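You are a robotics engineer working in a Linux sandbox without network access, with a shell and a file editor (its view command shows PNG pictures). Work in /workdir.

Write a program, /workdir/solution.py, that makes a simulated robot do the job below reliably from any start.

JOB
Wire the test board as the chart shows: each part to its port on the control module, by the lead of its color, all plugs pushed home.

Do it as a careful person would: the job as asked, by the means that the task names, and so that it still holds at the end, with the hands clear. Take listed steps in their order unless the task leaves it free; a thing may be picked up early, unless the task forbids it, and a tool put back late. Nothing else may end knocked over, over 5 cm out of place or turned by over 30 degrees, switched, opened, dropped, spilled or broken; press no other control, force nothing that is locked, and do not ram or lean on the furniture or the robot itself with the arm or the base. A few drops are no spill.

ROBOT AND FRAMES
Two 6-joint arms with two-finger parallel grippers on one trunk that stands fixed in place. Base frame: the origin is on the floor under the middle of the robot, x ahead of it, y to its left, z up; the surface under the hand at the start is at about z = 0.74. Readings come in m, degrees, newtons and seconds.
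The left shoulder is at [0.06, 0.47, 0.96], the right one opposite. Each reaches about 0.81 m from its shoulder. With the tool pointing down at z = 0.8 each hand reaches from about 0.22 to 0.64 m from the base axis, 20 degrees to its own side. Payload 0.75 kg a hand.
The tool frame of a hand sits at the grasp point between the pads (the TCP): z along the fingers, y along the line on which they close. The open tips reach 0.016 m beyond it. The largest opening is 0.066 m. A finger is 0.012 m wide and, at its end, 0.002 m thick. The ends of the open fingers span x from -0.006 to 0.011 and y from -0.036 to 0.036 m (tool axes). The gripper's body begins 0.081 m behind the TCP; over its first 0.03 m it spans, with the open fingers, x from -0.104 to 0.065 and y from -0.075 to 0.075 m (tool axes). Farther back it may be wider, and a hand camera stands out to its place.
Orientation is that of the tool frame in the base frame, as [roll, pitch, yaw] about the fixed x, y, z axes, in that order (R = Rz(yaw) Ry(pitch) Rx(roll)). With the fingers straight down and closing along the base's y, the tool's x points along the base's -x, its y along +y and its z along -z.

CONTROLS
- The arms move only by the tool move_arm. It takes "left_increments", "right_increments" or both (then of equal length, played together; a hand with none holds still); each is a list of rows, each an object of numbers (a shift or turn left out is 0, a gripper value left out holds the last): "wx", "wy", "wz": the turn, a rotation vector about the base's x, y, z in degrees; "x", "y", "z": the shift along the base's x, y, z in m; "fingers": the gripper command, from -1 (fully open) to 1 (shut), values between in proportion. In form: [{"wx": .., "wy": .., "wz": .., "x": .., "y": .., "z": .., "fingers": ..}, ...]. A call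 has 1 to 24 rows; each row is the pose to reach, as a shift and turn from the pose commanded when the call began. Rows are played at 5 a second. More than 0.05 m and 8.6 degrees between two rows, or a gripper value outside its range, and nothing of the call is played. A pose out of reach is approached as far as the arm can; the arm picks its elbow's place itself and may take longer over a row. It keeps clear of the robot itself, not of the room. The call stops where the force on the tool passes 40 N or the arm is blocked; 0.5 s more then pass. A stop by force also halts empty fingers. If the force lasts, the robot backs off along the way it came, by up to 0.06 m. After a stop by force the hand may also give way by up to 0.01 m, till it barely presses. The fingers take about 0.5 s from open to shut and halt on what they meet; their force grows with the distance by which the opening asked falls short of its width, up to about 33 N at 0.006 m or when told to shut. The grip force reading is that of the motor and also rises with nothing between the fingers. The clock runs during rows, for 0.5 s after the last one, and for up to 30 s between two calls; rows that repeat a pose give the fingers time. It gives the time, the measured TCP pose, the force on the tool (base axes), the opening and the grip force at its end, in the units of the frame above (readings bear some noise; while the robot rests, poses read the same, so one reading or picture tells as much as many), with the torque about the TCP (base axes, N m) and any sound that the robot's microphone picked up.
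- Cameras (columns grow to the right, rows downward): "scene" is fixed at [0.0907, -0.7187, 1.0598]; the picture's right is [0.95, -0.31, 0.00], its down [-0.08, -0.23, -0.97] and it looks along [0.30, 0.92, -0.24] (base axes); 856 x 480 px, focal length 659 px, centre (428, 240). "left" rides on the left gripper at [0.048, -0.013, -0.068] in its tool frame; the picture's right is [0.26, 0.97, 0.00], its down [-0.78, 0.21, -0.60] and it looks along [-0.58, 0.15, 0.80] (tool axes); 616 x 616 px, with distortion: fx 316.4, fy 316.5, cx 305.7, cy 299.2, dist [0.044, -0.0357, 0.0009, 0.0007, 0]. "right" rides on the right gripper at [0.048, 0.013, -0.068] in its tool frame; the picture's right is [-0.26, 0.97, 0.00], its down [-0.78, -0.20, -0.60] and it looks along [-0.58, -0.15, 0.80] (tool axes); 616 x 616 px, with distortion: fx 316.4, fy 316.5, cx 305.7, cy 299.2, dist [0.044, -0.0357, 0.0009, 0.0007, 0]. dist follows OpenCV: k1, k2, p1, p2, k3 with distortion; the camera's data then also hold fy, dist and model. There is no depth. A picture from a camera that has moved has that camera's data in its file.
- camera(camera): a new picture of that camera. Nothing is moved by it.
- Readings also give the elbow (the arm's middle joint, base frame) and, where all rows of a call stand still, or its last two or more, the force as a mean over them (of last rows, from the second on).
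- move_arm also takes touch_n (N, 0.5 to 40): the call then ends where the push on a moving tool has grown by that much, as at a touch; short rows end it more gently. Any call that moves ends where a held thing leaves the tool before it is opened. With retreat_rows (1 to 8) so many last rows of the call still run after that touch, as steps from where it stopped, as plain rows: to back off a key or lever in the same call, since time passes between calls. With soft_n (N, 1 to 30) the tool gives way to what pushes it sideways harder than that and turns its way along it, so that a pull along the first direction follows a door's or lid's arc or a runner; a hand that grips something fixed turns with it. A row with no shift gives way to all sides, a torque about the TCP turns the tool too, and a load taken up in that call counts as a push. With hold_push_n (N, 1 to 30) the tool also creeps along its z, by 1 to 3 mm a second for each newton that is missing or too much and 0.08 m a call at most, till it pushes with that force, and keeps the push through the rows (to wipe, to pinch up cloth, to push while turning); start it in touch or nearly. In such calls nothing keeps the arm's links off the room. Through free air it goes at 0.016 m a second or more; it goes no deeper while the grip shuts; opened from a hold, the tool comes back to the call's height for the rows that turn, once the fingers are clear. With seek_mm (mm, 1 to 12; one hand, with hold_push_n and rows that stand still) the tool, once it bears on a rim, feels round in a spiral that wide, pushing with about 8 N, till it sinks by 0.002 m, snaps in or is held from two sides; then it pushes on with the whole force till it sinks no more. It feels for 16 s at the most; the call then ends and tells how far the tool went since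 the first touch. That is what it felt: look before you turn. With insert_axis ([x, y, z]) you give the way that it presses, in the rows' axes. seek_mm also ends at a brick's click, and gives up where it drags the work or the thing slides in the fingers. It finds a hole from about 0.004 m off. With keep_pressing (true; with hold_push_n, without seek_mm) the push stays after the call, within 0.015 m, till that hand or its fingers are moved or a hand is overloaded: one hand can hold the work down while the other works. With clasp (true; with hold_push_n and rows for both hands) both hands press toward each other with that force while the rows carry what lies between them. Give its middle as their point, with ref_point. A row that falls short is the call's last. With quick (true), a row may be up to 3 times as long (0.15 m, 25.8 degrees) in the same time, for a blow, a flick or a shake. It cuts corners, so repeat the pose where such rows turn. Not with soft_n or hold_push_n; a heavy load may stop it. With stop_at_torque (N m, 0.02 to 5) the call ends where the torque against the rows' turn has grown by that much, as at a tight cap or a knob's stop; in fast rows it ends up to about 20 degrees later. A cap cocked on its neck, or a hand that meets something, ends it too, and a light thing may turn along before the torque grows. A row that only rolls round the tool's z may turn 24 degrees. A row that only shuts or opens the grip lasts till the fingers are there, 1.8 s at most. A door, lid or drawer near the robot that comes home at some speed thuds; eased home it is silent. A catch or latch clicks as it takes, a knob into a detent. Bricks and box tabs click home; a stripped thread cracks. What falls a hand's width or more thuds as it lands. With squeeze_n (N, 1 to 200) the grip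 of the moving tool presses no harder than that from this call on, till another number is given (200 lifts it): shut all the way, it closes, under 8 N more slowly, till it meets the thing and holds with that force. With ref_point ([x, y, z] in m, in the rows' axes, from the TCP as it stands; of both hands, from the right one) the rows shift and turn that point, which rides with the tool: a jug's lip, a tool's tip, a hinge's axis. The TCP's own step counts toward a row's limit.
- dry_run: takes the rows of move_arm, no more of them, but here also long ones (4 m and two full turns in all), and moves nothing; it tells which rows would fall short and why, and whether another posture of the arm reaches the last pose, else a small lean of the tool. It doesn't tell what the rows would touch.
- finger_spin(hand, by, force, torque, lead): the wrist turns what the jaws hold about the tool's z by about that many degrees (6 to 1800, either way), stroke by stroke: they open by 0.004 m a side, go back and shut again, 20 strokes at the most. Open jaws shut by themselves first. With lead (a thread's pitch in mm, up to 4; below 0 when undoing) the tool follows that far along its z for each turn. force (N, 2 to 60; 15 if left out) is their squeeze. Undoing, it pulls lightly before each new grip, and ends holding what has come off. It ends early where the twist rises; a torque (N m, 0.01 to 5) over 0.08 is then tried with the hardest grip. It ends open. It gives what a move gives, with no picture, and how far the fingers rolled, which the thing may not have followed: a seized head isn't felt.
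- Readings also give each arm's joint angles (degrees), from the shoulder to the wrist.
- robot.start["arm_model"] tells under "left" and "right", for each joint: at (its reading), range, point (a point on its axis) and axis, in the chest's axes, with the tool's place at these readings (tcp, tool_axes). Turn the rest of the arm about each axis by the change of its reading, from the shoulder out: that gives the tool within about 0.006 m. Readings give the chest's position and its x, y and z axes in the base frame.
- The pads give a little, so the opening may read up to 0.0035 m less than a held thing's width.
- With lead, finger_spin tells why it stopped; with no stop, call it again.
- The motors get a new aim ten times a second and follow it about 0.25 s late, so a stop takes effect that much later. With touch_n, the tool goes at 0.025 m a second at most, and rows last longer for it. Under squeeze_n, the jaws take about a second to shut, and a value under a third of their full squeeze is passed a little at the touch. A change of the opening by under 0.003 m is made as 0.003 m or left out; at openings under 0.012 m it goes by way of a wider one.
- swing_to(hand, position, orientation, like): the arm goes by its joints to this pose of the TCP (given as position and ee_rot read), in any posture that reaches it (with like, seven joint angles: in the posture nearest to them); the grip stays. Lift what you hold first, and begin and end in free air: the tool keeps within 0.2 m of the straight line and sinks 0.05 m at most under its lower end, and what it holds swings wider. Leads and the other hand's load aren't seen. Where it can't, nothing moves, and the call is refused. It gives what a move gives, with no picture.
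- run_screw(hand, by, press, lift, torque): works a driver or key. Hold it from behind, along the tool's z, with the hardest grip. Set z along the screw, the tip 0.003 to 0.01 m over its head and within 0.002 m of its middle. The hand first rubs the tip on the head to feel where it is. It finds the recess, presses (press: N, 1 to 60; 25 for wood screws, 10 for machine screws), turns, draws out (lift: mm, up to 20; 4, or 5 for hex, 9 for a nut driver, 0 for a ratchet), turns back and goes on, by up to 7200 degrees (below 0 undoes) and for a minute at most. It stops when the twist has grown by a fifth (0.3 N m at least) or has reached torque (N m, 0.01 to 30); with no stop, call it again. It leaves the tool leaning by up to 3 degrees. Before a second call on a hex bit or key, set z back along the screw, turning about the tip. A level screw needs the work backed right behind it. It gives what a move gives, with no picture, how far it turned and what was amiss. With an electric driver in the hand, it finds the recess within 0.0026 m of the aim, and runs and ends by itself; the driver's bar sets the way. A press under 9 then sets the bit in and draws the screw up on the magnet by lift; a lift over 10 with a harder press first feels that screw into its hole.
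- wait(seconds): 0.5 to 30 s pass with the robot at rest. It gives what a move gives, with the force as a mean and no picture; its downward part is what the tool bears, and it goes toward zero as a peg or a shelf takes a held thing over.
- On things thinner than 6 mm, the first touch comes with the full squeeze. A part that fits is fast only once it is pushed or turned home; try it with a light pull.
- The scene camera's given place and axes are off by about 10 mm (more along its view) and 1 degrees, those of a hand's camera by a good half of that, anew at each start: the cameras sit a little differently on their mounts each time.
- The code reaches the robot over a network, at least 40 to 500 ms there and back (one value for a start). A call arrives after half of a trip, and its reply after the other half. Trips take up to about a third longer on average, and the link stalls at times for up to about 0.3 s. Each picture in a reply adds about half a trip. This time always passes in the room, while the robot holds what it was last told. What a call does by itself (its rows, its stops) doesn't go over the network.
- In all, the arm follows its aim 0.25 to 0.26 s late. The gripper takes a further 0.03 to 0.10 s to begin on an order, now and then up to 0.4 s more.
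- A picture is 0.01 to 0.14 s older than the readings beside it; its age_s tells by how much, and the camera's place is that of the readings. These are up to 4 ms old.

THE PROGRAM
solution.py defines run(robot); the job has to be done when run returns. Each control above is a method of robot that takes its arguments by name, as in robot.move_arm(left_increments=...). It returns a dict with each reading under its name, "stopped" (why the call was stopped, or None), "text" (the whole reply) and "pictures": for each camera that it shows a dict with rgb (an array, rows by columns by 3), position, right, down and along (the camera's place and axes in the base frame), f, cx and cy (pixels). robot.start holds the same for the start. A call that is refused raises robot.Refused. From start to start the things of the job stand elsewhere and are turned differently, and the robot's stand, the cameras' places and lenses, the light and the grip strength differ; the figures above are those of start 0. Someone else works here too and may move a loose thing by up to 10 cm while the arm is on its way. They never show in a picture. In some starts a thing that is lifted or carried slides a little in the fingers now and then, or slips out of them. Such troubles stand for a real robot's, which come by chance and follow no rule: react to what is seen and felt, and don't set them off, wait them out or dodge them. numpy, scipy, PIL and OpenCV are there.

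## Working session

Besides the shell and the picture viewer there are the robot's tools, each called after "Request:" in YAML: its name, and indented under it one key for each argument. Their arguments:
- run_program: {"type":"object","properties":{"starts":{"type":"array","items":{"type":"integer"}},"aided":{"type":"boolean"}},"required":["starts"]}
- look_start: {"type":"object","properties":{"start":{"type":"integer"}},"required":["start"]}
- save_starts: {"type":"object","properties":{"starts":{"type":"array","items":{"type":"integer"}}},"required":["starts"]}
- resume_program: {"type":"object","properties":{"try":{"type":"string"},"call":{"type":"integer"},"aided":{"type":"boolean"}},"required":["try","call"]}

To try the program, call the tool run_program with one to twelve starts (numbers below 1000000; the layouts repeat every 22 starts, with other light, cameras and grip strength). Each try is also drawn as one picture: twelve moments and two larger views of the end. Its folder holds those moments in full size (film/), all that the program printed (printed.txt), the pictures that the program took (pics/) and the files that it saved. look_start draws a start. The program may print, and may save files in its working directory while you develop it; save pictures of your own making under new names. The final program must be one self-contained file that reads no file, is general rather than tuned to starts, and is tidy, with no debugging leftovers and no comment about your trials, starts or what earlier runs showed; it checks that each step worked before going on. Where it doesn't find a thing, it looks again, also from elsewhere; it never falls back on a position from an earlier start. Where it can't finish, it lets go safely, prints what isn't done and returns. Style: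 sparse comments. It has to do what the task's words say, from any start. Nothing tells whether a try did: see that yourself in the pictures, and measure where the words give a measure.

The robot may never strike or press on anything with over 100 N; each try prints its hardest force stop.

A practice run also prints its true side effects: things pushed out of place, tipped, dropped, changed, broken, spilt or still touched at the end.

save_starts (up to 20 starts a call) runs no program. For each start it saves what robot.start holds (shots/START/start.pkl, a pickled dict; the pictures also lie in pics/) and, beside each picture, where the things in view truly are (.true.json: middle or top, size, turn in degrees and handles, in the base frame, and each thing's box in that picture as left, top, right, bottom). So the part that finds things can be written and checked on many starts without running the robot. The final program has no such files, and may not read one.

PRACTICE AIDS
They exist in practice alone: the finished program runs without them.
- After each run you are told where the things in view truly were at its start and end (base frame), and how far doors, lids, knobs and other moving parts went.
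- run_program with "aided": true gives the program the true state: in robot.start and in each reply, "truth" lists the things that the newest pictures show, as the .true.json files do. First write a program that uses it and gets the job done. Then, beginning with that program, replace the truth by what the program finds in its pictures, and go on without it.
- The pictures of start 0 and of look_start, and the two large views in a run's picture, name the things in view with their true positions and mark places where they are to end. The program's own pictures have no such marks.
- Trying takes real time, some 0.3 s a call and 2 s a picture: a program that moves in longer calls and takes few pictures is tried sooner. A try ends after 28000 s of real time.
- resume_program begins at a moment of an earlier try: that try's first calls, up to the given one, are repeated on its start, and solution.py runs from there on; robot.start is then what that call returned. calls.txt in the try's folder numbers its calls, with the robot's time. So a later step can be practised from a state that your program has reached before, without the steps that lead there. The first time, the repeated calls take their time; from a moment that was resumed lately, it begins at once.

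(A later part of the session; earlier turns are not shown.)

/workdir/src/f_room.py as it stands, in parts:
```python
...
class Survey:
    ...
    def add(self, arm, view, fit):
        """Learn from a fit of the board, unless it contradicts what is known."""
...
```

```bash
cd /workdir && cat src/h_bench.py src/e_arm.py
```

```text
# ---------------------------------------------------------------- looking over the bench

WIRING = {"green": ("wash motor", "port 2"), "blue": ("inlet valve", "port 1"), "white": ("sensor", "port 4"),
          "red": ("heater", "port 3"), "yellow": ("door switch", "port 5")}
PARKED = {"left": stance(0.33, 0.45, 1.0, 0, 0), "right": stance(0.33, -0.42, 1.0, 0, 0)}
BOARD_VIEWS = {"left": [(0.42, 0.14, 0.90, 0, 45), (0.40, 0.05, 0.87, 45, 10), (0.38, 0.28, 0.88, -40, 20),
                        (0.38, 0.22, 0.92, 0, 35), (0.44, 0.10, 0.93, 0, 30)],
               "right": [(0.42, -0.02, 0.90, 0, 45), (0.38, -0.10, 0.87, -40, 15), (0.36, -0.05, 0.87, 60, 30),
                         (0.38, -0.10, 0.92, 0, 35), (0.44, -0.06, 0.93, 0, 30)]}
LOOKOUTS = [(-0.17, 0.20), (-0.17, -0.20), (-0.25, -0.24), (-0.25, 0.16), (-0.11, 0.24), (-0.11, -0.2), (-0.11, 0.02),
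            (-0.25, -0.04), (-0.22, 0.34), (-0.11, 0.38)]
BOARD_SPACE = [[-2, -900, -38], [900, 900, 40]]
LABEL_SPACE = [[PLATE_FRONT - 1, PLATE_ENDS[0], -38], [0, PLATE_ENDS[1], -26]]
TABLE_SPACE = [[-300, -330, -39], [0, 520, -38]]
HIGH = 0.87
PATIENCE = 4000


class Bench:
    def __init__(self, robot):
        self.arms = {side: Arm(robot, side) for side in ("left", "right")}
        self.survey = Survey(list(self.arms.values()))
        self.parked, self.seated = set(), {}
        self.planner = Planner(self.survey, self.seated)
        self.start_views = {side: View(robot.start["pictures"][side]) for side in self.arms}
        self.last_seen = {colour: [] for colour in WIRING}
        self.clutter = {colour: np.zeros(Map.SIZE, bool) for colour in WIRING}

    @property
    def out_of_time(self):
        return max(arm.reply["t"] for arm in self.arms.values()) > PATIENCE

    def park(self, arm):
        for _ in range(3):
            if arm.side not in self.parked and not arm.travel(PARKED[arm.side], HIGH, FULL_OPENING):
                self.parked.add(arm.side)

    def use(self, arm):
        for other in self.arms.values():
            if other is not arm:
                self.park(other)
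        self.parked.discard(arm.side)

    def find_fingers(self, arm):
        """Learn how the hand's camera sits, from the picture that shows the fingers best."""
        fits = [find_mount(self.start_views[arm.side], arm.nominal, arm.opening)]
        for place in BOARD_VIEWS[arm.side]:
            if fits[-1].share > 0.92:
                break
            arm.travel(stance(*place), HIGH, FULL_OPENING)
            view = arm.look()
            view.blocked[:] = 0
            fits.append(find_mount(view, arm.nominal, arm.opening))
        arm.mount = max(fits, key=lambda fit: fit.share).T
        note("mount", arm.side, [round(fit.share, 2) for fit in fits], untwist(inv(arm.nominal) @ arm.mount) * U)  #D

    def calibrate(self):
        for side, arm in self.arms.items():
            self.use(arm)
            self.find_fingers(arm)
            good = 0
            for place in BOARD_VIEWS[side] * 2:
                arm.travel(stance(*place), HIGH, FULL_OPENING)
                view = arm.look()
                fit = self.survey.fit_board(arm, view, radius=24) if good else search_board(view, arm.mount[:3, 3])
                if fit and self.survey.add(arm, view, fit):
                    gains = None if good else white_gains(view, fit)
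                    arm.gains = arm.gains if gains is None else gains
                    good += 1
                if good == 3:
                    break
            if not good:
                raise Failed("the board was not found")
            arm.travel(stance(0.44, 0.15 if side == "left" else -0.15, 0.86, 0, 15), HIGH)
            arm.feel_dead_band()
        note("board", self.survey.state[12:] * [1e3, 1e3, 1e3, 57.3], self.survey.state[:12] / DEG)  #D

    def fit_board(self, arm, view):
        """The board's fit, with the leads in front of it left out."""
        view = copy.copy(view)
        leads = np.any([coloured(view, colour) for colour in ("red", "green", "blue")], 0)
        view.blocked = view.blocked | cv2.dilate(leads.astype(np.uint8), disc(3))
        fit = self.survey.fit_board(arm, view, self.seated)
        if fit is None or fit.share < 0.78:
            wider = self.survey.fit_board(arm, view, self.seated, 28)
            if wider and (fit is None or merit(wider) > 1.2 * merit(fit)):
                return wider
        return fit

    def see(self, arm):
        """A picture, and the board's pose in its camera's frame."""
        view = arm.look()
        fit = self.fit_board(arm, view)
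        return view, fit.T if fit and self.survey.add(arm, view, fit) else inv(view.T) @ self.survey.board

    def leads_in(self, view, board):
        """Masks of the leads in a picture, by colour, without the board and the plugs that stick in it."""
        def region(*boxes):
            mask = behind(inv(board)[:3, 3], far, np.array(boxes) * MM, 0).reshape(pixels.shape[:2])
            return cv2.resize(np.uint8(mask), view.blocked.shape[::-1], interpolation=cv2.INTER_NEAREST) > 0

        pixels = np.dstack(np.meshgrid(*(np.arange(1.5, size, 4) for size in view.size)))
        far = apply(inv(board), view.rays(pixels))
        free = ~region(BOARD_SPACE, *(BODY + [[-2, SOCKETS[name] - 2, -2], [2, SOCKETS[name] + 2, 2]] for name in self.seated))
        wood = region(TABLE_SPACE) & ~region(LABEL_SPACE)
        return {colour: coloured(view, colour) & free & (wood | (colour != "white")) for colour in WIRING}

    def watch(self, place, hands):
        """A picture of a place on the table and the masks of the leads in it; None if no camera gets there."""
        def cost(arm):
            return (lookouts[arm][1] + 12 * (arm.side in self.parked) + 12 * (arm not in hands)
                    + 80 * abs(place[1] - SHOULDER[arm.side][1]))

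        lookouts = {arm: self.planner.lookout(arm, place) for arm in self.arms.values()}
        arm = min(lookouts, key=cost)
        if lookouts[arm][0] is None:
            return None, None
        self.use(arm)
        arm.travel(lookouts[arm][0], HIGH, FULL_OPENING)
        view, board = self.see(arm)
        table, masks = self.survey.table, self.leads_in(view, board)
        visible = Map.of(view, (view.blocked == 0).astype(np.uint8), table) > 0
        for colour, mask in masks.items():
            self.clutter[colour][visible] = Map.of(view, mask.astype(np.uint8), table + 0.005)[visible] > 0
        note(" look", arm.side, (np.array(place) / MM).round(), lookouts[arm][1])  #D
        return view, masks

    def look_at(self, place, colours, hands):
        """Sightings of the loose plugs of these colours around a place, by colour."""
        view, masks = self.watch(place, hands)
        if view is None:
            return {}
        found = {colour: [Sighting(view, fit.T, masks, colour)
                          for fit in find_plugs(view, colour, self.survey.table, masks[colour])
                          if norm((apply(view.T @ fit.T, MIDDLE) - view.T[:3, 3])[:2]) < 0.25] for colour in colours}
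        note("   sees", {c: [show(s.plug) for s in p] for c, p in found.items() if p})  #D
        return found

    def far_end(self, colour):
        """The pose of a plug at the end of what shows of an anchored cable; None if too little shows."""
        anchor, cells = self.anchor(colour), np.argwhere(self.clutter[colour])
        if anchor is None or not len(cells):
            return None
        places = np.c_[Map.place(cells), np.full(len(cells), self.survey.table + 0.005)]
        pieces = cv2.connectedComponents(cv2.dilate(np.uint8(self.clutter[colour]), disc(10)))[1][tuple(cells.T)]
        X, (low, high) = apply(inv(self.survey.board), places)[:, :2] / MM, np.array(TABLE_SPACE)[:, :2]
        places = places[(pieces == np.bincount(pieces).argmax()) & np.all((low < X) & (X < high), 1)]
        if len(places) < 200:
            return None
        end = places[np.linalg.norm(places - anchor, axis=1).argmax()]
        x, y, _ = end - places[np.linalg.norm(places - end, axis=1) < 0.04].mean(0)
        return flat(*end, np.arctan2(y, x)) @ shift(-BOOT_END * MM)

    def loose_end(self, colour, hands):
        """For a plug that is hidden or hangs over the table's edge: a sighting found by following its cable."""
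        plug, sighting = self.far_end(colour), None
        for _ in range(3):
            view, masks = (None, None) if plug is None else self.watch(apply(plug, [-0.08, 0, 0])[:2], hands)
            if view is None:
                break
            sighting, plug = Sighting(view, inv(view.T) @ plug, masks, colour), self.far_end(colour)
            note("  loose end", show(sighting.plug))  #D
            if plug is not None and norm((plug - sighting.plug)[:3, 3]) < 0.03:
                break
        return sighting

    def scan(self, wanted, hint=None, hands=()):
        """Look at one place after another until so many loose plugs of each colour are found."""
        places = [apply(self.survey.board, [x, y, 0])[:2] for x, y in LOOKOUTS]
        if hint is not None:
            places = [hint] + sorted(places, key=lambda place: norm((place - hint) * [1.5, 1]))
        found = {colour: [] for colour in wanted}
        for place in places:
            missing = [colour for colour in wanted if len(found[colour]) < wanted[colour]]
            if not missing:
                break
            for colour, sightings in self.look_at(place, missing, hands).items():
                for new in sightings:
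                    if all(norm((new.middle - old.middle)[:2]) > 0.025 for old in found[colour]):
                        found[colour].append(new)
        return found

    def room(self, colour):
        """Distance to the nearest other lead, in mm, over the map."""
        others = np.any([mask for other, mask in self.clutter.items() if other != colour], 0)
        return cv2.distanceTransform((~others).astype(np.uint8), cv2.DIST_L2, 3)

    def anchor(self, colour):
        """Where a lead's cable leaves the plug that is home; None if neither is."""
        ends = [apply(self.survey.socket(name), [BOOT_END * MM, 0, 0]) for name in WIRING[colour] if name in self.seated]
        return ends[0] if ends else None

    def stands_out(self, view, board, name):
        """How far the plug stands out of this socket, in mm; None if it isn't seen there."""
        socket = board @ shift(y=SOCKETS[name] * MM)
        plug = seated_plug(view, self.seated[name], socket)
        note("  check", name, plug and (round(plug.share, 2), plug.count, untwist(inv(socket) @ plug.T) * U))  #D
        return -(inv(socket) @ plug.T)[0, 3] / MM if plug else None

# ---------------------------------------------------------------- one arm

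DEAD_BAND = np.array([0.1, 0.85, 0.35, 0.15, 0.2, 0.15]) * DEG
DROOP = np.array([0, 2.3, 1.5, 3, 3, 0]) * DEG
STIFFNESS = np.array([78, 290, 250, 52, 120, 6])
LOWEST = np.array([-170, -95, 8, -130, 10, -172]) * DEG
HIGHEST = np.array([170, 70, 160, 130, 122, 172]) * DEG
FULL_OPENING = 0.066
ROW_KEYS = ("wx", "wy", "wz", "x", "y", "z")


class Failed(Exception):
    """A step did not work."""


def steps_between(A, B, shift_step, turn_step):
    g = gap(B, A)
    n = int(max(norm(g[3:]) / shift_step, norm(g[:3]) / turn_step)) + 1
    return [moved(A, g * (i + 1) / n) for i in range(n)]


class Arm:
    """Moves are given as true poses; `offsets` tells how far the joints are from their readings."""

    def __init__(self, robot, side):
        self.robot, self.side = robot, side
        self.offsets, self.slack, self.dead_band = np.zeros(6), np.zeros(6), DEAD_BAND
        self.pressing, self.snapped, self.popped = None, False, False
        self.take(robot.start)
        view = View(robot.start["pictures"][side])
        self.nominal = inv(view.T) @ forward(side, self.read)
        self.mount, self.gains = self.nominal, np.ones(3)

    def take(self, reply):
        R = Rotation.from_euler("xyz", reply[self.side + "_ee_rot"], degrees=True).as_matrix()
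        self.read = inverse(self.side, pose(R, reply[self.side + "_position"]))
        self.opening = reply[self.side + "_opening"]
        self.reply = reply

    @property
    def joints(self):
        return self.read + self.offsets

    @property
    def tool(self):
        return forward(self.side, self.joints)

    def margin(self, q):
        """Degrees that are left to the nearest end of a joint's useful range."""
        read = q - self.offsets
        return float(np.minimum(read - LOWEST, HIGHEST - read).min() / DEG)

    def aim(self, read, slack, force=(0, 0, 0)):
        """The command under which the soft joints rest at these readings and push with this force."""
        J = jacobian(self.side, read)
        return forward(self.side, read + self.dead_band * slack + DROOP * J[5] + J[3:].T @ force / STIFFNESS)

    def play(self, rows, opening=None, **options):
        rows = [dict(zip(ROW_KEYS, map(float, np.r_[row[:3] / DEG, row[3:]]))) for row in rows]
        if opening is not None:
            rows[0]["fingers"] = float(np.clip(1 - 2 * opening / FULL_OPENING, -1, 1))
        try:
            self.take(self.robot.move_arm(**{self.side + "_increments": rows}, **options))
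        except self.robot.Refused as why:
            self.pressing = None
            raise Failed(str(why)) from why
        self.snapped |= "snap" in self.reply["text"]
        self.popped |= "pop" in self.reply["text"]
        last_row_short = f"{len(rows)} (row" in self.reply["text"]
        return self.reply["stopped"] or last_row_short

    def follow(self, path, opening=None, rest=1, forces=None, **options):
        """Go through these joint angles, each joint led by its dead band. Tells whether it was stopped."""
        aims = [self.aim(self.read, self.slack) if self.pressing is None else self.pressing]
        slacks, before = [self.slack], self.joints
        for q, force in zip(path, np.zeros((len(path), 3)) if forces is None else forces):
            slack = np.where(np.abs(q - before) > 0.03 * DEG, np.sign(q - before), slacks[-1])
            more = steps_between(aims[-1], self.aim(q - self.offsets, slack, force), 0.048, 8.3 * DEG)
            aims, slacks, before = aims + more, slacks + [slack] * len(more), q
        aims, slacks = aims + aims[-1:] * rest, slacks + slacks[-1:] * rest
        self.pressing = None if forces is None else aims[-1]
        for first in range(0, len(aims) - 1, 24):
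            rows = [gap(T, aims[first]) for T in aims[first + 1:first + 25]]
            self.slack = slacks[first + len(rows)]
            if self.play(rows, opening, **options):
                self.pressing = None
                return True
        return False

    def press(self, poses, forces):
        """Go through these poses in touch with something, pushing on it with these forces."""
        return self.follow([inverse(self.side, T) for T in poses], forces=forces)

    def reach(self, target):
        """Go slowly to a pose at which the hand may touch something. Tells by how much it is missed."""
        for _ in range(2):
            poses = steps_between(self.tool, target, 0.008, 6 * DEG)
            self.pressing = None
            self.press(poses, np.zeros((len(poses), 3)))
            miss = gap(self.tool, target)[3:]
            note("   miss", miss / MM, self.reply[self.side + "_ft_force"])  #D
            if norm(miss) < 0.003 or miss[2] > 0.003:
                break
        return miss

    def relax(self):
        if self.pressing is not None:
            rest = steps_between(self.pressing, self.aim(self.read, np.zeros(6)), 0.025, 3 * DEG)[:20]
            self.play([gap(T, self.pressing) for T in rest + rest[-1:]])
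            self.pressing, self.slack = None, np.zeros(6)

    def feel_dead_band(self):
        short = []
        for way in (1, -1) * 4:
            q = self.joints + way * np.array([1, -1, 1.5, 1.5, -1.5, 1.5]) * DEG
            self.follow([q])
            short.append(self.slack * (q - self.joints))
        self.dead_band = np.clip(self.dead_band + np.median(short[1:], 0) / 2, 0.4 * DEAD_BAND, 1.5 * DEAD_BAND)
        note("dead band", self.side, (self.dead_band / DEG).round(2).tolist(), (np.array(short[1:]) / DEG / 2).std(0).round(2).tolist())  #D

    def line(self, A, B, step=0.03):
        return [inverse(self.side, T) for T in steps_between(A, B, step, 6 * DEG)]

    def sweep(self, a, b, step=0.04):
        """Evenly spaced joint angles from a to b."""
        fine = [a + (b - a) * s for s in np.linspace(0, 1, 13)]
        gaps = [gap(forward(self.side, q), forward(self.side, p)) for p, q in zip(fine, fine[1:])]
        n = int(12 * max(max(norm(g[3:]) / step, norm(g[:3]) / (7.5 * DEG)) for g in gaps)) + 1
        return [a + (b - a) * (i + 1) / n for i in range(n)]

    def slide(self, target, step=0.03, **options):
        return self.follow(self.line(self.tool, target, step), **options)

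    def glide(self, poses, step, **options):
        return self.follow([q for A, B in zip([self.tool] + poses, poses) for q in self.line(A, B, step)], **options)

    def travel(self, target, height, opening=None, step=0.035):
        """Rise to a height, cross over and come down on the target."""
        start, end = (shift(z=max(0, height - T[2, 3])) @ T for T in (self.tool, target))
        crossing = self.line(start, end, step)
        jumps = np.abs(np.diff([inverse(self.side, start)] + crossing, axis=0))
        if jumps.max() > 25 * DEG or min(map(self.margin, crossing)) < min(0, self.margin(crossing[-1])):
            crossing = []
            for q in self.sweep(inverse(self.side, start), inverse(self.side, end), step):
                T = forward(self.side, q)
                crossing.append(inverse(self.side, shift(z=height - T[2, 3]) @ T) if T[2, 3] < height - MM else q)
        rise = self.line(self.tool, start, step) if start[2, 3] > self.tool[2, 3] + MM else []
        descent = self.line(end, target, 0.6 * step) if end[2, 3] > target[2, 3] + MM else []
        return self.follow(rise + crossing + descent, opening)

    def grip(self, opening):
        return self.play([np.zeros(6)] * 4, opening)

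    def look(self):
        view = View(self.robot.camera(camera=self.side)["pictures"][self.side], self.gains)
        self.read = inverse(self.side, view.T @ self.nominal)
        view.T = self.tool @ inv(self.mount)
        for body in finger_bodies(self.opening):
            view.blocked |= view.hull(apply(self.mount, body), 4)
        return view
```

```bash
cd /workdir && python3 tmp/st.py 030 | cut -c1-260; cat tmp/kinktest.py; cat tmp/hooks.py
```

```text
1 g 77 x lF str(29,-278) OK
1 b 148 w-1 l? x T lF P w1 lF OK
1 w 281 w1 x T lF P w-1 lS str(0,-120) ROLLc1 lF rt x lS str(3,172) lS ROLLp-1 lS ROLLc1 lS ROLLc-1 lF str(2,-121) OK
1 r 491 w-1 lS str(0,-98) ROLLp1 T lF rt lF OK
1 y 618 w1 T lF P w1 lF OK
10 g 75 
10 b 162 P w1 lS str(11,85) rS str(0,66) ROLLc-1 rF rS ROLLc1 rF lF OK
10 w 338 w-1 x T T T T T rF P w-1 rS ROLLp1 rS str(0,-102) ROLLp-1 x x T rS ROLLc1 rS str(39,-294) x x T x x T x T
10 r 538 w1 T T T lF P w1 lF x lF OK
10 y 715 x rF P w1 rF OK
12 g 83 lF str(0,-271) rt lF OK
12 b 162 P w-1 T lF P str(19,-125) w1 lF str(19,-204) OK
12 w 283 w1 lF P w1 lF OK
12 r 366 w-1 lS str(0,-102) ROLLp1 lS ROLLp-1 T lF OK
12 y 495 w1 T lF P w-1 lS str(0,-125) ROLLp1 lF OK
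14 g 91 lF str(4,69) OK
14 b 167 w1 lS str(0,150) ROLLp-1 lS str(0,55) ROLLp1 l? x lF rt lF OK
14 w 298 w1 lF P w-1 lF OK
14 r 388 w1 T lS str(0,-46) ROLLp1 lF rt lF OK
14 y 515 w1 lF P w-1 lS str(0,-127) ROLLp1 lF OK lF
15 g 73 T lF str(0,-201) OK
15 b 170 w1 lF P w-1 lF OK
15 w 274 w-1 lS str(0,-131) ROLLc1 T lF rt lF OK
15 r 382 w1 lF P w1 lS str(0,136) ROLLp-1 lS ROLLp1 lS ROLLc-1 lF OK
15 y 512 w-1 lS str(0,-126) ROLLp1 lS ROLLc-1 lS str(0,-126) ROLLc1 T lF str(0,-110) T lF str(4,91) rF rt rF rt rF str(24,185) OK
17 g 100 P lF str(0,-229) OK
17 b 205 P w1 lF P str(20,-198) w-1 lF str(20,-132) OK
17 w 319 w1 lS str(2,64) ROLLc-1 lF OK
17 r 404 w-1 T lF P str(21,-123) w-1 T lF str(0,-91) OK
17 y 532 w-1 lS str(0,-131) ROLLp1 lF OK lF
19 g 74 lF str(0,-205) OK
19 b 145 P x lF P w1 lS str(1,109) ROLLp-1 lS str(2,37) ROLLp1 x T rS str(0,33) ROLLc-1 rF lF OK
19 w 356 w1 lF P w1 lF rt lF OK
19 r 450 w1 lF P w-1 T lF rt lF OK
19 y 577 w-1 lS str(0,-130) ROLLp1 lS ROLLc-1 lS str(0,-146) ROLLc1 T lF rF str(13,11) rt rF rt rF OK
4 g 72 
4 b 127 P w1 lF P w-1 lF OK
4 w 229 w1 T lF P w1 lF OK
4 r 331 w1 lS str(8,123) lS str(0,59) ROLLp-1 lS str(0,59) ROLLp1 lS ROLLc-1 lF str(0,15) OK
4 y 537 w-1 lS str(0,-132) ROLLp1 T lF rF x lS str(0,-76) x T T lS str(0,-131) ROLLc-1 lF str(4,276) T T lF str(4,35) lF T lF str(4,50) lF T lF lF lF l? x lF lF lF lF lF
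6 g 73 lF str(0,-228) OK
6 b 162 w-1 rF P w-1 rF lF OK
6 w 262 w1 x lF P w1 lF rt lF OK
6 r 373 w1 lF P w1 x x T x x T x x T x T x T T lF OK
6 y 553 w-1 lS str(0,-125) ROLLc1 lF rF OK
7 g 84 lF str(15,-269) OK
7 b 156 w-1 lF P str(0,11) w-1 lF str(0,-24) OK
7 w 269 lF P w1 lF P w1 lF str(4,135) OK
7 r 369 w-1 lS str(21,-128) lS str(21,-145) lS str(21,-157) ROLLp1 lS str(21,-132) lS str(21,-157) lS str(21,-141) ROLLc-1 lS str(21,-161) lS str(23,-145) lS str(21,-141) ROLLc1 lS str(0,-57) ROLLc-1 lF OK lF
7 y 560 w1 lF P w1 x x T lS str(0,-74) ROLLp1 lF OK
8 g 73 lF str(0,-248) OK
8 b 158 w-1 lF P w1 x x T lF OK
8 w 293 w1 T lF P w1 T lS str(2,44) x lF rt lF OK
8 r 435 w1 lF P w1 lF OK
8 y 519 w-1 lS str(0,-127) ROLLp1 lS ROLLc-1 lS str(0,-145) ROLLc1 lF rF OK
9 g 79 
9 b 133 w-1 lF P str(0,-18) w1 T lF OK
9 w 244 w-1 lS str(0,-143) ROLLp1 lS ROLLc-1 lS str(0,-137) ROLLc1 l? x x T lS ROLLc-1 lS str(0,-109) ROLLp1 lS ROLLc-1 lS str(0,-111) ROLLc1 lS ROLLc-1 lS str(0,-147) ROLLp1 lS ROLLc-1 l? x l? x T l? x l? x T lS str(0,-160) ROLLc-1 lS str(0,-93) ROLLc-1 lS st
9 r 427 w-1 lS str(0,-108) ROLLp1 lF OK
9 y 513 w-1 lS str(0,-128) ROLLp1 lS str(0,-24) ROLLc-1 T lF x lF str(0,-111) OK

_bring=Errand.bring
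def bring(self,sighting):
    self.flips=getattr(self,'flips',0)
    side=self.arm.opening<PLUG_WIDTHS[0]
    if side: self.flips=9
    if self.anchor is not None and self.flips<2 and self.colour!='green':
        self.flips+=1; note('  PROVOKE',self.flips)
        bend=sighting.bend(self.survey.table)
        if abs(bend)>70*DEG and self.straighten(sighting): bend=0
        try: self.roll_over(bend,[CURLED_ROLL])
        finally: self.rolled=0
        return False
    if self.anchor is not None and not self.flips and self.colour=='green':
        self.flips=1; self.lift()
        for dx,y,h in itertools.product((-.33,-.32,-.31),(-.08,-.05,-.12),(170,155,140,-170)):
            P=lying(apply(self.survey.board,[dx,y,-.028]),h*DEG)
            if self.planner.ease_above(self.arm,P@inv(self.held))>0:
                note('  PROVOKE hang',show(P)); self.lay_down(P); return False
    return _bring(self,sighting)
Errand.bring=bring
PATIENCE=2500

# ---- development hooks
import pickle as _pk, traceback as _tb
np.set_printoptions(suppress=True,precision=1,linewidth=200,floatmode='maxprec')
LOG=[]; U=np.array([57.3,57.3,57.3,1e3,1e3,1e3]); _JOB=[]; _OUT=[]
def note(*a): _OUT.append(' '.join(map(str,a)))
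def show(P):
    m=apply(P,MIDDLE)*1e3; e=Rotation.from_matrix(P[:3,:3]).as_euler('xyz',degrees=True)
    return '(%.0f %.0f %.0f | r%.0f p%.0f h%.0f)'%(*m,*e)
class Spy:
    def __init__(s,robot): s.r=robot; s.start=robot.start; s.Refused=robot.Refused; s.n=0; s.np=0
    def __getattr__(s,name):
        def call(**kw):
            r=getattr(s.r,name)(**kw); s.n+=1
            e={k:v for k,v in r.items() if k!='pictures'}
            if name=='camera':
                p=dict(r['pictures'][kw['camera']]); p['png']=cv2.imencode('.jpg',p.pop('rgb'),[1,97,cv2.IMWRITE_JPEG_SAMPLING_FACTOR,cv2.IMWRITE_JPEG_SAMPLING_FACTOR_444])[1]; e['pic']=p
                if _JOB and kw['camera']!='scene':
                    j=_JOB[0]; a=j.arms[kw['camera']]
                    e['ctx']=dict(state=j.survey.state.copy(),mount=a.mount,gains=a.gains,opening=a.opening,seated=dict(j.seated),nominal=a.nominal,side=a.side,caller=[f.name for f in _tb.extract_stack()[-6:-1]])
                note(f'      [call {s.n} pic {s.np} {kw["camera"]}]'); s.np+=1
            else:
                extra=[l for l in r['text'].split('\n') if l.startswith(('heard','stopped')) or 'reach' in l or 'since' in l or 'left the' in l]
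                if extra: note(f'      [call {s.n}]',' | '.join(x[:150] for x in extra))
            LOG.append((name,kw,e)); return r
        return call
_init=Bench.__init__
def _new(s,robot): _init(s,robot); _JOB[:]=[s]
Bench.__init__=_new
STATES={}
def checkpoint(b):
    import zlib
    STATES[len(LOG)]=zlib.compress(_pk.dumps(dict(state=b.survey.state.tolist(),cov=b.survey.cov.tolist(),seated=dict(b.seated),parked=set(b.parked),last_seen={c:[P.tolist() for P in v] for c,v in b.last_seen.items()},clutter={c:np.packbits(m).tobytes() for c,m in b.clutter.items()},arms={s:{k:np.array(getattr(a,k)).tolist() for k in ('mount','gains','nominal','slack','dead_band')} for s,a in b.arms.items()})))
    note('  checkpoint',len(LOG))
_run=run
def run(robot):
    spy=Spy(robot)
    try: _run(spy)
    except Exception: note(_tb.format_exc()); print(_tb.format_exc())
    finally:
        _pk.dump(LOG,open('log.pkl','wb')); _pk.dump(STATES,open('states.pkl','wb')); open('trace.txt','w').write('\n'.join(_OUT)+'\n')
        print(' ; '.join(l for l in _OUT if l.startswith('FAILED'))[:600])
```

```bash
cd /workdir && ls runs | grep 030 | head -20; ls runs/030_start1; cat runs/030_start1/printed.txt | cut -c1-300 | head -60; cat tmp/sum.py
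```

```text
030_start1
030_start10
030_start12
030_start14
030_start15
030_start17
030_start19
030_start4
030_start6
030_start7
030_start8
030_start9
calls.txt
film
film.png
log.pkl
pics
printed.txt
solution.py
states.pkl
trace.txt
All ten plugs are home.
FAILED green port 2 the lead or the hand caught on something ; FAILED blue port 1 the fingers did not close on the right thing ; FAILED white sensor the lead or the hand caught on something ; FAILED white port 4 the lead or the hand caught on something ; FAILED white port 4 the fingers did not close
import sys,re,glob
for d in sys.argv[1:]:
  for f in sorted(glob.glob(f'/workdir/runs/{d}*/trace.txt')):
    out=[]; n=0
    for l in open(f):
        s=l.strip(); m=re.match(r'\[call (\d+)',s)
        if m: n=m[1]
        if s.startswith('take'):
            p=s.split(')')[1].split(); out.append(f'{n}:{s.split()[1][0]}{p[0][0]}{p[1]}')
        elif s.startswith('tug'): out.append('TUG')
        elif s.startswith('retilt'): out.append('RT%s>%s'%tuple(s.split()[1:3]))
        elif s.startswith('spot'): out.append('sp')
        elif s.startswith('roll '): out.append('ROLL')
        elif s.startswith('draped') and int(s.split()[1])>200: out.append('DRAPED')
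        elif s.startswith('FAILED'): out.append('FAIL(%s)'%' '.join(s.split()[-3:]))
        elif s.startswith('SEATED'): out.append('|')
        elif s.startswith('DOUBTED') and s!='DOUBTED []': out.append(s)
        elif m and ('pop' in s or 'thud' in s or 'stopped' in s or 'left the' in s): out.append('<%s %s>'%(n,re.sub(r'\[call \d+\] ','',s)[:40]))
        elif 'Traceback' in s: out.append('CRASH')
    print(f.split('/')[-2],' '.join(out))
```

```bash
cd /workdir && for s in 1 12 15 17 19; do echo == $s; grep -E "check |DOUBTED|taut|pop" runs/030_start$s/trace.txt | cut -c1-160; done
```

```text
== 1
  taut 313.3 [4.1, -4.0, -4.8] False
  taut 354.0 [5.7, -6.3, -2.0] False
  taut 307.5 [2.2, -0.7, -0.1] True
  taut 354.4 [6.3, -12.2, -3.3] False
  taut 351.8 [-5.0, 8.9, 1.0] False
  check heater (0.97, 100, array([ 0.1,  0. ,  0.4,  0.4, -0.1, -0.2]))
  check inlet valve (0.95, 97, array([ 0.3,  1.6,  0.4, -0.3,  0.1, -0.2]))
  check port 1 (0.97, 99, array([-0.3,  0.2, -1.5, -1.6,  0.3, -0. ]))
  check port 2 (1.0, 102, array([ 0.1,  0.1,  1. , -0.9, -0. , -0.2]))
  check port 3 (1.0, 102, array([-0.4,  0.1, -0.3,  0.1, -0. , -0.1]))
  check port 4 (0.98, 100, array([-0. ,  0.6, -0.2,  0.1,  0.2,  0.2]))
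  check port 5 (1.0, 101, array([-0.7,  0.8, -0.8,  0.5,  0. ,  0.3]))
  check door switch (0.97, 99, array([-0.3,  0.6, -0. ,  1.3, -0.1, -0.1]))
  check wash motor (0.98, 100, array([-0.2, -0.9, -1.7, -1.3,  0.2, -0.4]))
  check sensor (0.92, 94, array([ 0.1,  0.5, -1.1, -0.1,  0.1, -0.2]))
DOUBTED []
== 12
  taut 354.2 [6.0, -5.7, -3.8] False
  taut 256.6 [7.6, -7.9, -2.8] False
  taut 260.4 [6.2, -5.0, -2.6] False
  taut 352.2 [-5.5, 9.0, 0.7] False
  taut 353.1 [5.7, -4.4, -2.9] False
  check heater (0.98, 100, array([ 0.3,  0.1,  1.5,  0.5, -0.3, -0.4]))
  check inlet valve (0.66, 67, array([ 0.2,  0.9,  2.3, -0.8, -0.8, -0.3]))
  check port 1 (0.87, 89, array([-0.1,  1.1, -1.5, -0.1,  0.3, -0.1]))
  check port 2 (0.9, 92, array([ 0.3, -0. , -2.5, -0. ,  0.6, -0.3]))
  check port 3 (1.0, 102, array([-0.1,  0.4, -0.7,  0.3,  0.1, -0.2]))
  check port 4 (0.91, 93, array([-0.5,  1.5,  0.2,  0.4, -0.1,  0. ]))
  check port 5 (1.0, 101, array([-0. ,  0.2, -0.6,  0.6, -0.2, -0. ]))
  check door switch (1.0, 101, array([0.5, 0.3, 0.2, 0.6, 0.3, 0. ]))
  check wash motor (1.0, 103, array([ 0.1, -0. , -3.8, -1.1,  0.5, -0.4]))
  check sensor (0.83, 85, array([ 0.4,  1.3,  0.2,  0.4,  0.3, -0.2]))
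DOUBTED []
== 15
  taut 354.5 [5.4, -7.5, -3.7] False
  taut 353.1 [6.1, -8.2, -1.8] False
  taut 350.4 [-7.2, 12.3, 0.9] False
  taut 351.2 [5.0, -4.8, -2.0] False
  taut 351.8 [5.7, -5.3, -2.7] False
  taut 353.4 [5.6, -5.6, -2.7] False
  taut 353.1 [5.1, -5.5, -3.5] False
  taut 266.4 [3.7, 7.0, -3.2] False
  check heater (0.98, 100, array([-0.3,  0.8,  0.6,  0.7, -0.3, -0.1]))
  check inlet valve (0.78, 80, array([ 0.6,  1.9,  0.9, -0.3,  0.4, -0.2]))
  check port 1 (0.96, 98, array([-0.4,  2.1, -0.4,  0.1,  0.3, -0.1]))
  check port 2 (1.0, 102, array([ 0.1,  0.4, -0.3,  0.4, -0.1, -0.2]))
  check port 3 (1.0, 101, array([-0.3,  0.4, -0.8,  0.5,  0.3,  0.1]))
  check port 4 (1.0, 101, array([-0.5,  0.8, -1.1,  0.1,  0.2,  0.3]))
  check port 5 (0.97, 98, array([ 0. ,  1.5,  2.4,  0.3, -0.5,  0.1]))
  check door switch (0.89, 91, array([-0. ,  0.1,  1.9,  0.3, -0.3, -0.2]))
  check wash motor (0.97, 99, array([-0.1, -1.3, -3.2, -1.2,  0.5, -0.3]))
  check sensor (0.86, 88, array([ 0.2, -0.3,  0.6,  0.2, -0. , -0.1]))
DOUBTED []
== 17
  taut 355.6 [5.4, -5.0, -2.0] False
  taut 255.2 [9.1, -6.7, -1.9] False
  taut 257.8 [8.2, -6.9, -2.5] False
  taut 353.2 [5.1, -6.8, -1.7] False
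  taut 276.3 [-1.6, -1.1, -5.2] False
  taut 350.9 [-5.5, 7.8, 0.2] False
  taut 352.5 [6.3, -4.3, -3.1] False
  check heater (1.0, 93, array([-0.1,  3. , -0.6,  0.9,  0. , -0.2]))
  check inlet valve (0.81, 83, array([ 0.6,  1.2,  3.1, -0.5, -0.1, -0.3]))
  check port 1 (0.99, 101, array([ 0.1,  0.9, -0.2,  0.3,  0.1, -0.2]))
  check port 2 (0.87, 88, array([-0.1, -0.1, -2.1, -0.3,  0.3, -0.2]))
  check port 3 (0.93, 95, array([ 0.2, -0.8, -1. , -0.8,  0.3, -0.2]))
  check port 4 (1.0, 101, array([-0.1,  0.4,  0.1,  0.4,  0.3, -0. ]))
  check port 5 (0.84, 86, array([-0. ,  2. , -0.7,  0.8,  0.3,  0.1]))
  check door switch (0.96, 98, array([-0.1,  0.7,  1. ,  1.1, -0.1, -0.2]))
  check wash motor None
  check sensor (0.89, 91, array([ 0.2,  0.2,  0.1,  0.4, -0.2, -0.1]))
DOUBTED ['wash motor']
  check heater (0.95, 97, array([ 0.1,  2.6, -0.4,  0.8,  0.2, -0.2]))
  check inlet valve (0.8, 82, array([ 0.5,  1.2,  3.6, -0.6,  0. , -0.3]))
  check port 1 (0.98, 99, array([-0. ,  0.9, -0.1,  0.3,  0.2, -0.2]))
  check port 2 (0.82, 83, array([-0. , -0.3, -2.1, -0.2,  0.3, -0.2]))
  check port 3 (0.87, 88, array([-0.1, -0.9, -1. , -0.8,  0.3, -0.2]))
  check port 4 (0.98, 99, array([-0.1,  0.3,  0.1,  0.5,  0.3, -0. ]))
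  check port 5 (0.84, 85, array([ 0.1,  2. , -0.6,  0.8,  0.4,  0.1]))
  check door switch (0.97, 98, array([-0.2,  0.6,  1. ,  1.1, -0.1, -0.2]))
  check wash motor (0.97, 99, array([-0.7, -0.5, -0.2,  0.9, -0.3, -0.4]))
  check sensor (0.94, 96, array([ 0.2,  0.3,  0.3,  0.5, -0. ,  0. ]))
DOUBTED []
== 19
  taut 360.0 [4.8, -6.5, -3.5] False
  taut 350.1 [-4.9, 10.3, 1.7] False
  taut 350.5 [-5.0, 10.9, 1.5] False
  taut 354.9 [6.3, 8.5, -1.6] False
  taut 352.6 [4.7, -5.3, -3.8] False
  taut 355.6 [4.3, -5.8, -3.5] False
  taut 313.9 [-4.0, -10.4, 2.2] False
  check heater (1.0, 102, array([-0.1,  0.5,  0.5,  0.6, -0. , -0.1]))
  check inlet valve (0.82, 84, array([ 0.8,  0.4,  2.9, -1.3, -0.5, -0.3]))
  check port 1 (0.93, 95, array([-0. ,  1.9, -0.9, -0. ,  0.3, -0.1]))
  check port 2 (1.0, 102, array([-0. , -0. , -0. ,  0.3, -0.1, -0.1]))
  check port 3 (1.0, 101, array([-0.1,  0.8, -0.7,  0.7,  0.2,  0.2]))
  check port 4 (1.0, 101, array([-0.4,  0.8, -1.3,  0.3,  0.3,  0.3]))
  check port 5 (0.88, 89, array([ 0.1,  1.1,  2.6,  0. , -0.4,  0.1]))
  check door switch (0.97, 99, array([-0.9, -0.7,  0.2,  1. , -0.1, -0.5]))
  check wash motor (0.96, 98, array([ 0.1, -1. , -3.4, -1.5,  0.7, -0.3]))
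  check sensor (0.84, 86, array([-0.4,  1.5, -0.1,  0.8,  0.2, -0.3]))
DOUBTED []
```

```bash
cd /workdir && python3 - <<'E'
import re,glob,numpy as np
for run in ('022','026','028','029','030'):
    v=[];none=0
    for f in sorted(glob.glob(f'runs/{run}_start*/trace.txt')):
        seen=set()
        for l in open(f):
            m=re.match(r'\s+check (.*?) (None|\(.*)',l)
            if m and m[1] not in seen:
                seen.add(m[1])
                if m[2]=='None': none+=1; continue
                a=np.array(re.search(r'\[(.*)\]',m[2])[1].replace(' ','').split(','),float)
                v.append((a[3],a[2],f.split('/')[1],m[1]))
    x=np.array([a[0] for a in v])
    print(run,len(x),'none',none,np.percentile(x,[0,2,5,10,25,50,75,100]),[(a[0],a[1],a[2][9:],a[3]) for a in v if a[0]<-0.7])
E
```

```text
022 109 none 0 [-1.3   -0.784 -0.46  -0.22   0.     0.3    0.6    1.2  ] [(np.float64(-0.9), np.float64(2.6), '42', 'port 5'), (np.float64(-1.3), np.float64(-1.4), '51', 'inlet valve'), (np.float64(-0.8), np.float64(0.3), '62', 'port 3')]
026 119 none 0 [-0.9   -0.664 -0.5   -0.3    0.05   0.4    0.6    1.8  ] [(np.float64(-0.8), np.float64(-1.1), '66', 'inlet valve'), (np.float64(-0.9), np.float64(1.9), '86', 'port 5')]
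028 119 none 0 [-0.8  -0.5  -0.41 -0.3   0.    0.3   0.7   1.5 ] [(np.float64(-0.8), np.float64(2.8), '96', 'port 5')]
029 118 none 0 [-2.8   -1.398 -1.    -0.53  -0.2    0.2    0.6    1.5  ] [(np.float64(-1.2), np.float64(-1.9), '0', 'port 2'), (np.float64(-0.8), np.float64(1.1), '11', 'heater'), (np.float64(-1.5), np.float64(-0.2), '11', 'inlet valve'), (np.float64(-1.0), np.float64(-2.7), '16', 'port 2'), (np.float64(-1.6), np.float64(-1.4), '2', 'inlet valve'), (np.float64(-0.8), np.float64(1.5), '5', 'port 1'), (np.float64(-2.8), np.float64(-2.0), '5', 'port 3'), (np.float64(-1.0), np.float64(-2.0), '6', 'port 4'), (np.float64(-1.0), np.float64(2.6), '9', 'inlet valve')]
030 117 none 1 [-2.7   -1.468 -1.22  -0.9   -0.2    0.1    0.4    1.3  ] [(np.float64(-1.6), np.float64(-1.5), '1', 'port 1'), (np.float64(-0.9), np.float64(1.0), '1', 'port 2'), (np.float64(-1.3), np.float64(-1.7), '1', 'wash motor'), (np.float64(-0.8), np.float64(2.3), '12', 'inlet valve'), (np.float64(-1.1), np.float64(-3.8), '12', 'wash motor'), (np.float64(-1.1), np.float64(-1.8), '14', 'inlet valve'), (np.float64(-2.7), np.float64(-0.0), '14', 'port 3'), (np.float64(-1.2), np.float64(-3.2), '15', 'wash motor'), (np.float64(-0.8), np.float64(-1.0), '17', 'port 3'), (np.float64(-1.3), np.float64(2.9), '19', 'inlet valve'), (np.float64(-1.5), np.float64(-3.4), '19', 'wash motor'), (np.float64(-0.8), np.float64(0.1), '6', 'inlet valve'), (np.float64(-0.8), np.float64(-1.3), '6', 'wash motor'), (np.float64(-1.2), np.float64(2.5), '7', 'inlet valve'), (np.float64(-0.9), np.float64(-1.7), '7', 'port 1'), (np.float64(-1.4), np.float64(-0.3), '7', 'wash motor'), (np.float64(-0.8), np.float64(2.0), '8', 'inlet valve'), (np.float64(-1.0), np.float64(0.1), '8', 'wash motor')]
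```

```bash
cd /workdir && cat tmp/tr.py; python3 tmp/tr.py 030_start4 760 1100 | grep -E "take|spot|tug|FAILED|straighten|roll|place" | cut -c1-170
```

```text
import sys,re,glob
# usage: tr.py run from_call to_call
f=glob.glob(f'/workdir/runs/{sys.argv[1]}/trace.txt')[0]; a,b=int(sys.argv[2]),int(sys.argv[3]); n=0; pic=''
for l in open(f):
    l=l.rstrip(); m=re.match(r'\s+\[call (\d+)( pic (\d+) (\w))?',l)
    if m: n=int(m[1])
    if m and m[2]: pic=f'{n}/p{m[3]}{m[4]}'; continue
    if a<=n<=b:
        l=re.sub(r'array\(|\)\)$|\s+(?=[,\]])','',l); l=re.sub(r'\s+',' ',l); l=l.replace('the force on the tool passed its limit','LIMIT').replace(' tool went since the first touch',' went').replace('; the commanded pose','|')
        l=re.sub(r'\(the readings.*','',l); l=re.sub(r'\|[^|]*(measured|lies|is now).*','',l) if 'call' in l else l
        if l.endswith('[]'): continue
        print(pic,l[:170]); pic=''
  take yellow (185 91 743 | r1 p1 h-147) None {} for port 5
  tug yellow (185 91 743 | r1 p1 h-147) left [218. 107. 735.] yaw 1 tilt 12 opening 0.024 [103.4 -37.6 0.]
  take yellow (178 84 744 | r92 p-0 h-149) None {} for port 5
  tug yellow (178 84 744 | r92 p-0 h-149) left [222. 85. 735.] yaw -35 tilt 12 opening 0.016 [110. 0. 0.]
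  take yellow (301 125 742 | r-2 p0 h160) left 30 for port 5
  place (12.5, 35, (None, 0.03, 0)) (15.25, 30)
  straighten 4.1 bend 35 (236 225 790 | r0 p0 h149)
811/p185l  spot (279 19 743 | r0 p0 h-171) -15.4
  take yellow (205 111 743 | r-0 p-1 h-161) left 30 for port 5
  place (0.0, 30, (None, 0.03, 0)) (0.0, 30)
  spot (279 19 743 | r0 p0 h-121) -5
  take yellow (312 144 746 | r92 p-1 h160) left 15 for port 5
  place (inf, 10, (None, 0.03, 0)) (inf, 15)
  tug yellow (312 144 746 | r92 p-1 h160) left [357. 103. 735.] yaw 45 tilt 0 opening 0.016 [-30. -52. 0.]
  take yellow (290 123 742 | r-2 p1 h177) left 30 for port 5
  place (0.0, 30, (None, 0.03, 0)) (0.0, 30)
  straighten 3.6 bend 50 (237 226 790 | r0 p0 h145)
862/p197l  spot (279 19 743 | r0 p0 h-175) -8.6
  take yellow (214 130 743 | r-0 p-2 h-170) left 30 for port 5
  place (0.0, 30, (None, 0.03, 0)) (0.0, 30)
  spot (309 -11 743 | r0 p0 h-131) -5
  take yellow (338 132 743 | r1 p-1 h127) None {} for port 5
  tug yellow (338 132 743 | r1 p-1 h127) left [350. 82. 735.] yaw 79 tilt 0 opening 0.016 [-30.6 -25.7 0.]
  take yellow (307 132 742 | r-1 p-1 h147) left 30 for port 5
  place (0.0, 30, (21.5, 0.03, 0)) (1.25, 30)
  spot (294 19 743 | r0 p0 h-173) -15.4
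  take yellow (264 161 742 | r-0 p-2 h176) left 30 for port 5
  place (0.0, 30, (None, 0.03, 0)) (0.0, 30)
  spot (279 4 743 | r0 p0 h-164) -7.3
  take yellow (220 113 743 | r-1 p1 h-163) left 30 for port 5
  place (0.0, 30, (None, 0.03, 0)) (0.0, 30)
  spot (279 19 743 | r0 p0 h-123) -5
  take yellow (312 147 743 | r1 p1 h162) left 30 for port 5
  place (21.25, 25, (None, 0.03, 0)) (27.0, 30)
 FAILED yellow port 5 the fingers did not close on the right thing
  take yellow (308 149 745 | r2 p-1 h160) left 20 for port 5
  place (0.75, 20, (21.5, 0.03, 0)) (15.75, 20)
  spot (279 19 743 | r0 p0 h-162) -5
  take yellow (219 119 743 | r-1 p-0 h-165) left 40 for port 5
  place (0.0, 40, (11.5, 0.03, 0)) (0.0, 40)
  spot (279 19 743 | r0 p0 h-126) -5
  take yellow (316 144 743 | r2 p0 h153) left 20 for port 5
  place (14.75, -15, (None, 0.03, 4)) (31.5, 20)
  spot (294 -41 743 | r0 p0 h133) 0
  take yellow (199 38 744 | r-1 p-1 h-163) left 40 for port 5
  place (0.0, 40, (11.5, 0.03, 0)) (0.0, 40)
  spot (279 -11 743 | r0 p0 h-123) -5
  take yellow (289 142 741 | r-1 p-2 h161) left 20 for port 5
  place (0.0, 40, (21.5, 0.03, 0)) (2.25, 20)
  spot (279 19 743 | r0 p0 h-160) -6.7
```

```bash
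cd /workdir && cat tmp/mv.py; python3 tmp/tr.py 030_start4 800 1000 | grep -E "look|sees" | cut -c1-150 | head -40
```

```text
import sys,pickle,cv2,numpy as np,glob
# usage: mv.py cols scale run:idx,idx ...   (hand pictures from several runs)
cols=int(sys.argv[1]); sc=float(sys.argv[2]); ims=[]
for a in sys.argv[3:]:
    run,idx=a.split(':'); L=pickle.load(open(f'/workdir/runs/{run}/log.pkl','rb')); P=[e['pic'] for n,k,e in L if n=='camera']
    for i in map(int,idx.split(',')):
        im=cv2.imdecode(P[i]['png'],1)[...,::-1].copy(); im=np.clip(im[:400]*1.25,0,255).astype(np.uint8)
        im=cv2.resize(im,None,fx=sc,fy=sc,interpolation=cv2.INTER_AREA); cv2.putText(im,f'{run[9:]}/{i}',(5,20),0,.6,(0,0,255),2); ims.append(im)
ims+= [np.zeros_like(ims[0])]*(-len(ims)%cols)
cv2.imwrite('/workdir/tmp/v.png',np.vstack([np.hstack(ims[i:i+cols]) for i in range(0,len(ims),cols)]))
800/p181l  look left [288. 84.] -10
  sees {'yellow': ['(301 125 742 | r-2 p0 h160)']}
819/p186l  look left [285. 20.] -10
  sees {'yellow': ['(205 111 743 | r-0 p-1 h-161)']}
836/p190l  look left [283. 20.] -10
  sees {'yellow': ['(312 144 746 | r92 p-1 h160)']}
851/p193l  look left [282. 93.] -10
  sees {'yellow': ['(290 123 742 | r-2 p1 h177)']}
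870/p198l  look left [285. 19.] -10
  sees {'yellow': ['(214 130 743 | r-0 p-2 h-170)']}
888/p202r  look right [314. -10.] -10
  sees {'yellow': ['(338 132 743 | r0 p-1 h127)']}
891/p203l  look left [338. 132.] -10
  sees {'yellow': ['(338 132 743 | r1 p-1 h127)']}
908/p205l  look left [307. 106.] -10
  sees {'yellow': ['(307 132 742 | r-1 p-1 h147)']}
925/p209l  look left [305. 18.] -10
  sees {'yellow': ['(264 161 742 | r-0 p-2 h176)']}
961/p222r  look right [285. 4.] -10
  sees {'yellow': ['(219 111 745 | r92 p-0 h-163)']}
964/p223l  look left [219. 111.] -10
  sees {'yellow': ['(220 113 743 | r-1 p1 h-163)']}
981/p227l  look left [282. 20.] -10
  sees {'yellow': ['(312 148 743 | r-0 p-1 h162)']}
983/p228l  look left [312. 148.] -10
  sees {'yellow': ['(312 147 743 | r1 p1 h162)']}
996/p231l  look left [312. 147.] -10
  sees {'yellow': ['(308 149 745 | r2 p-1 h160)']}
```

```bash
cd /workdir && python3 tmp/mv.py 3 0.8 030_start4:181,186,190,198,202,222
```

```text
(no output)
```

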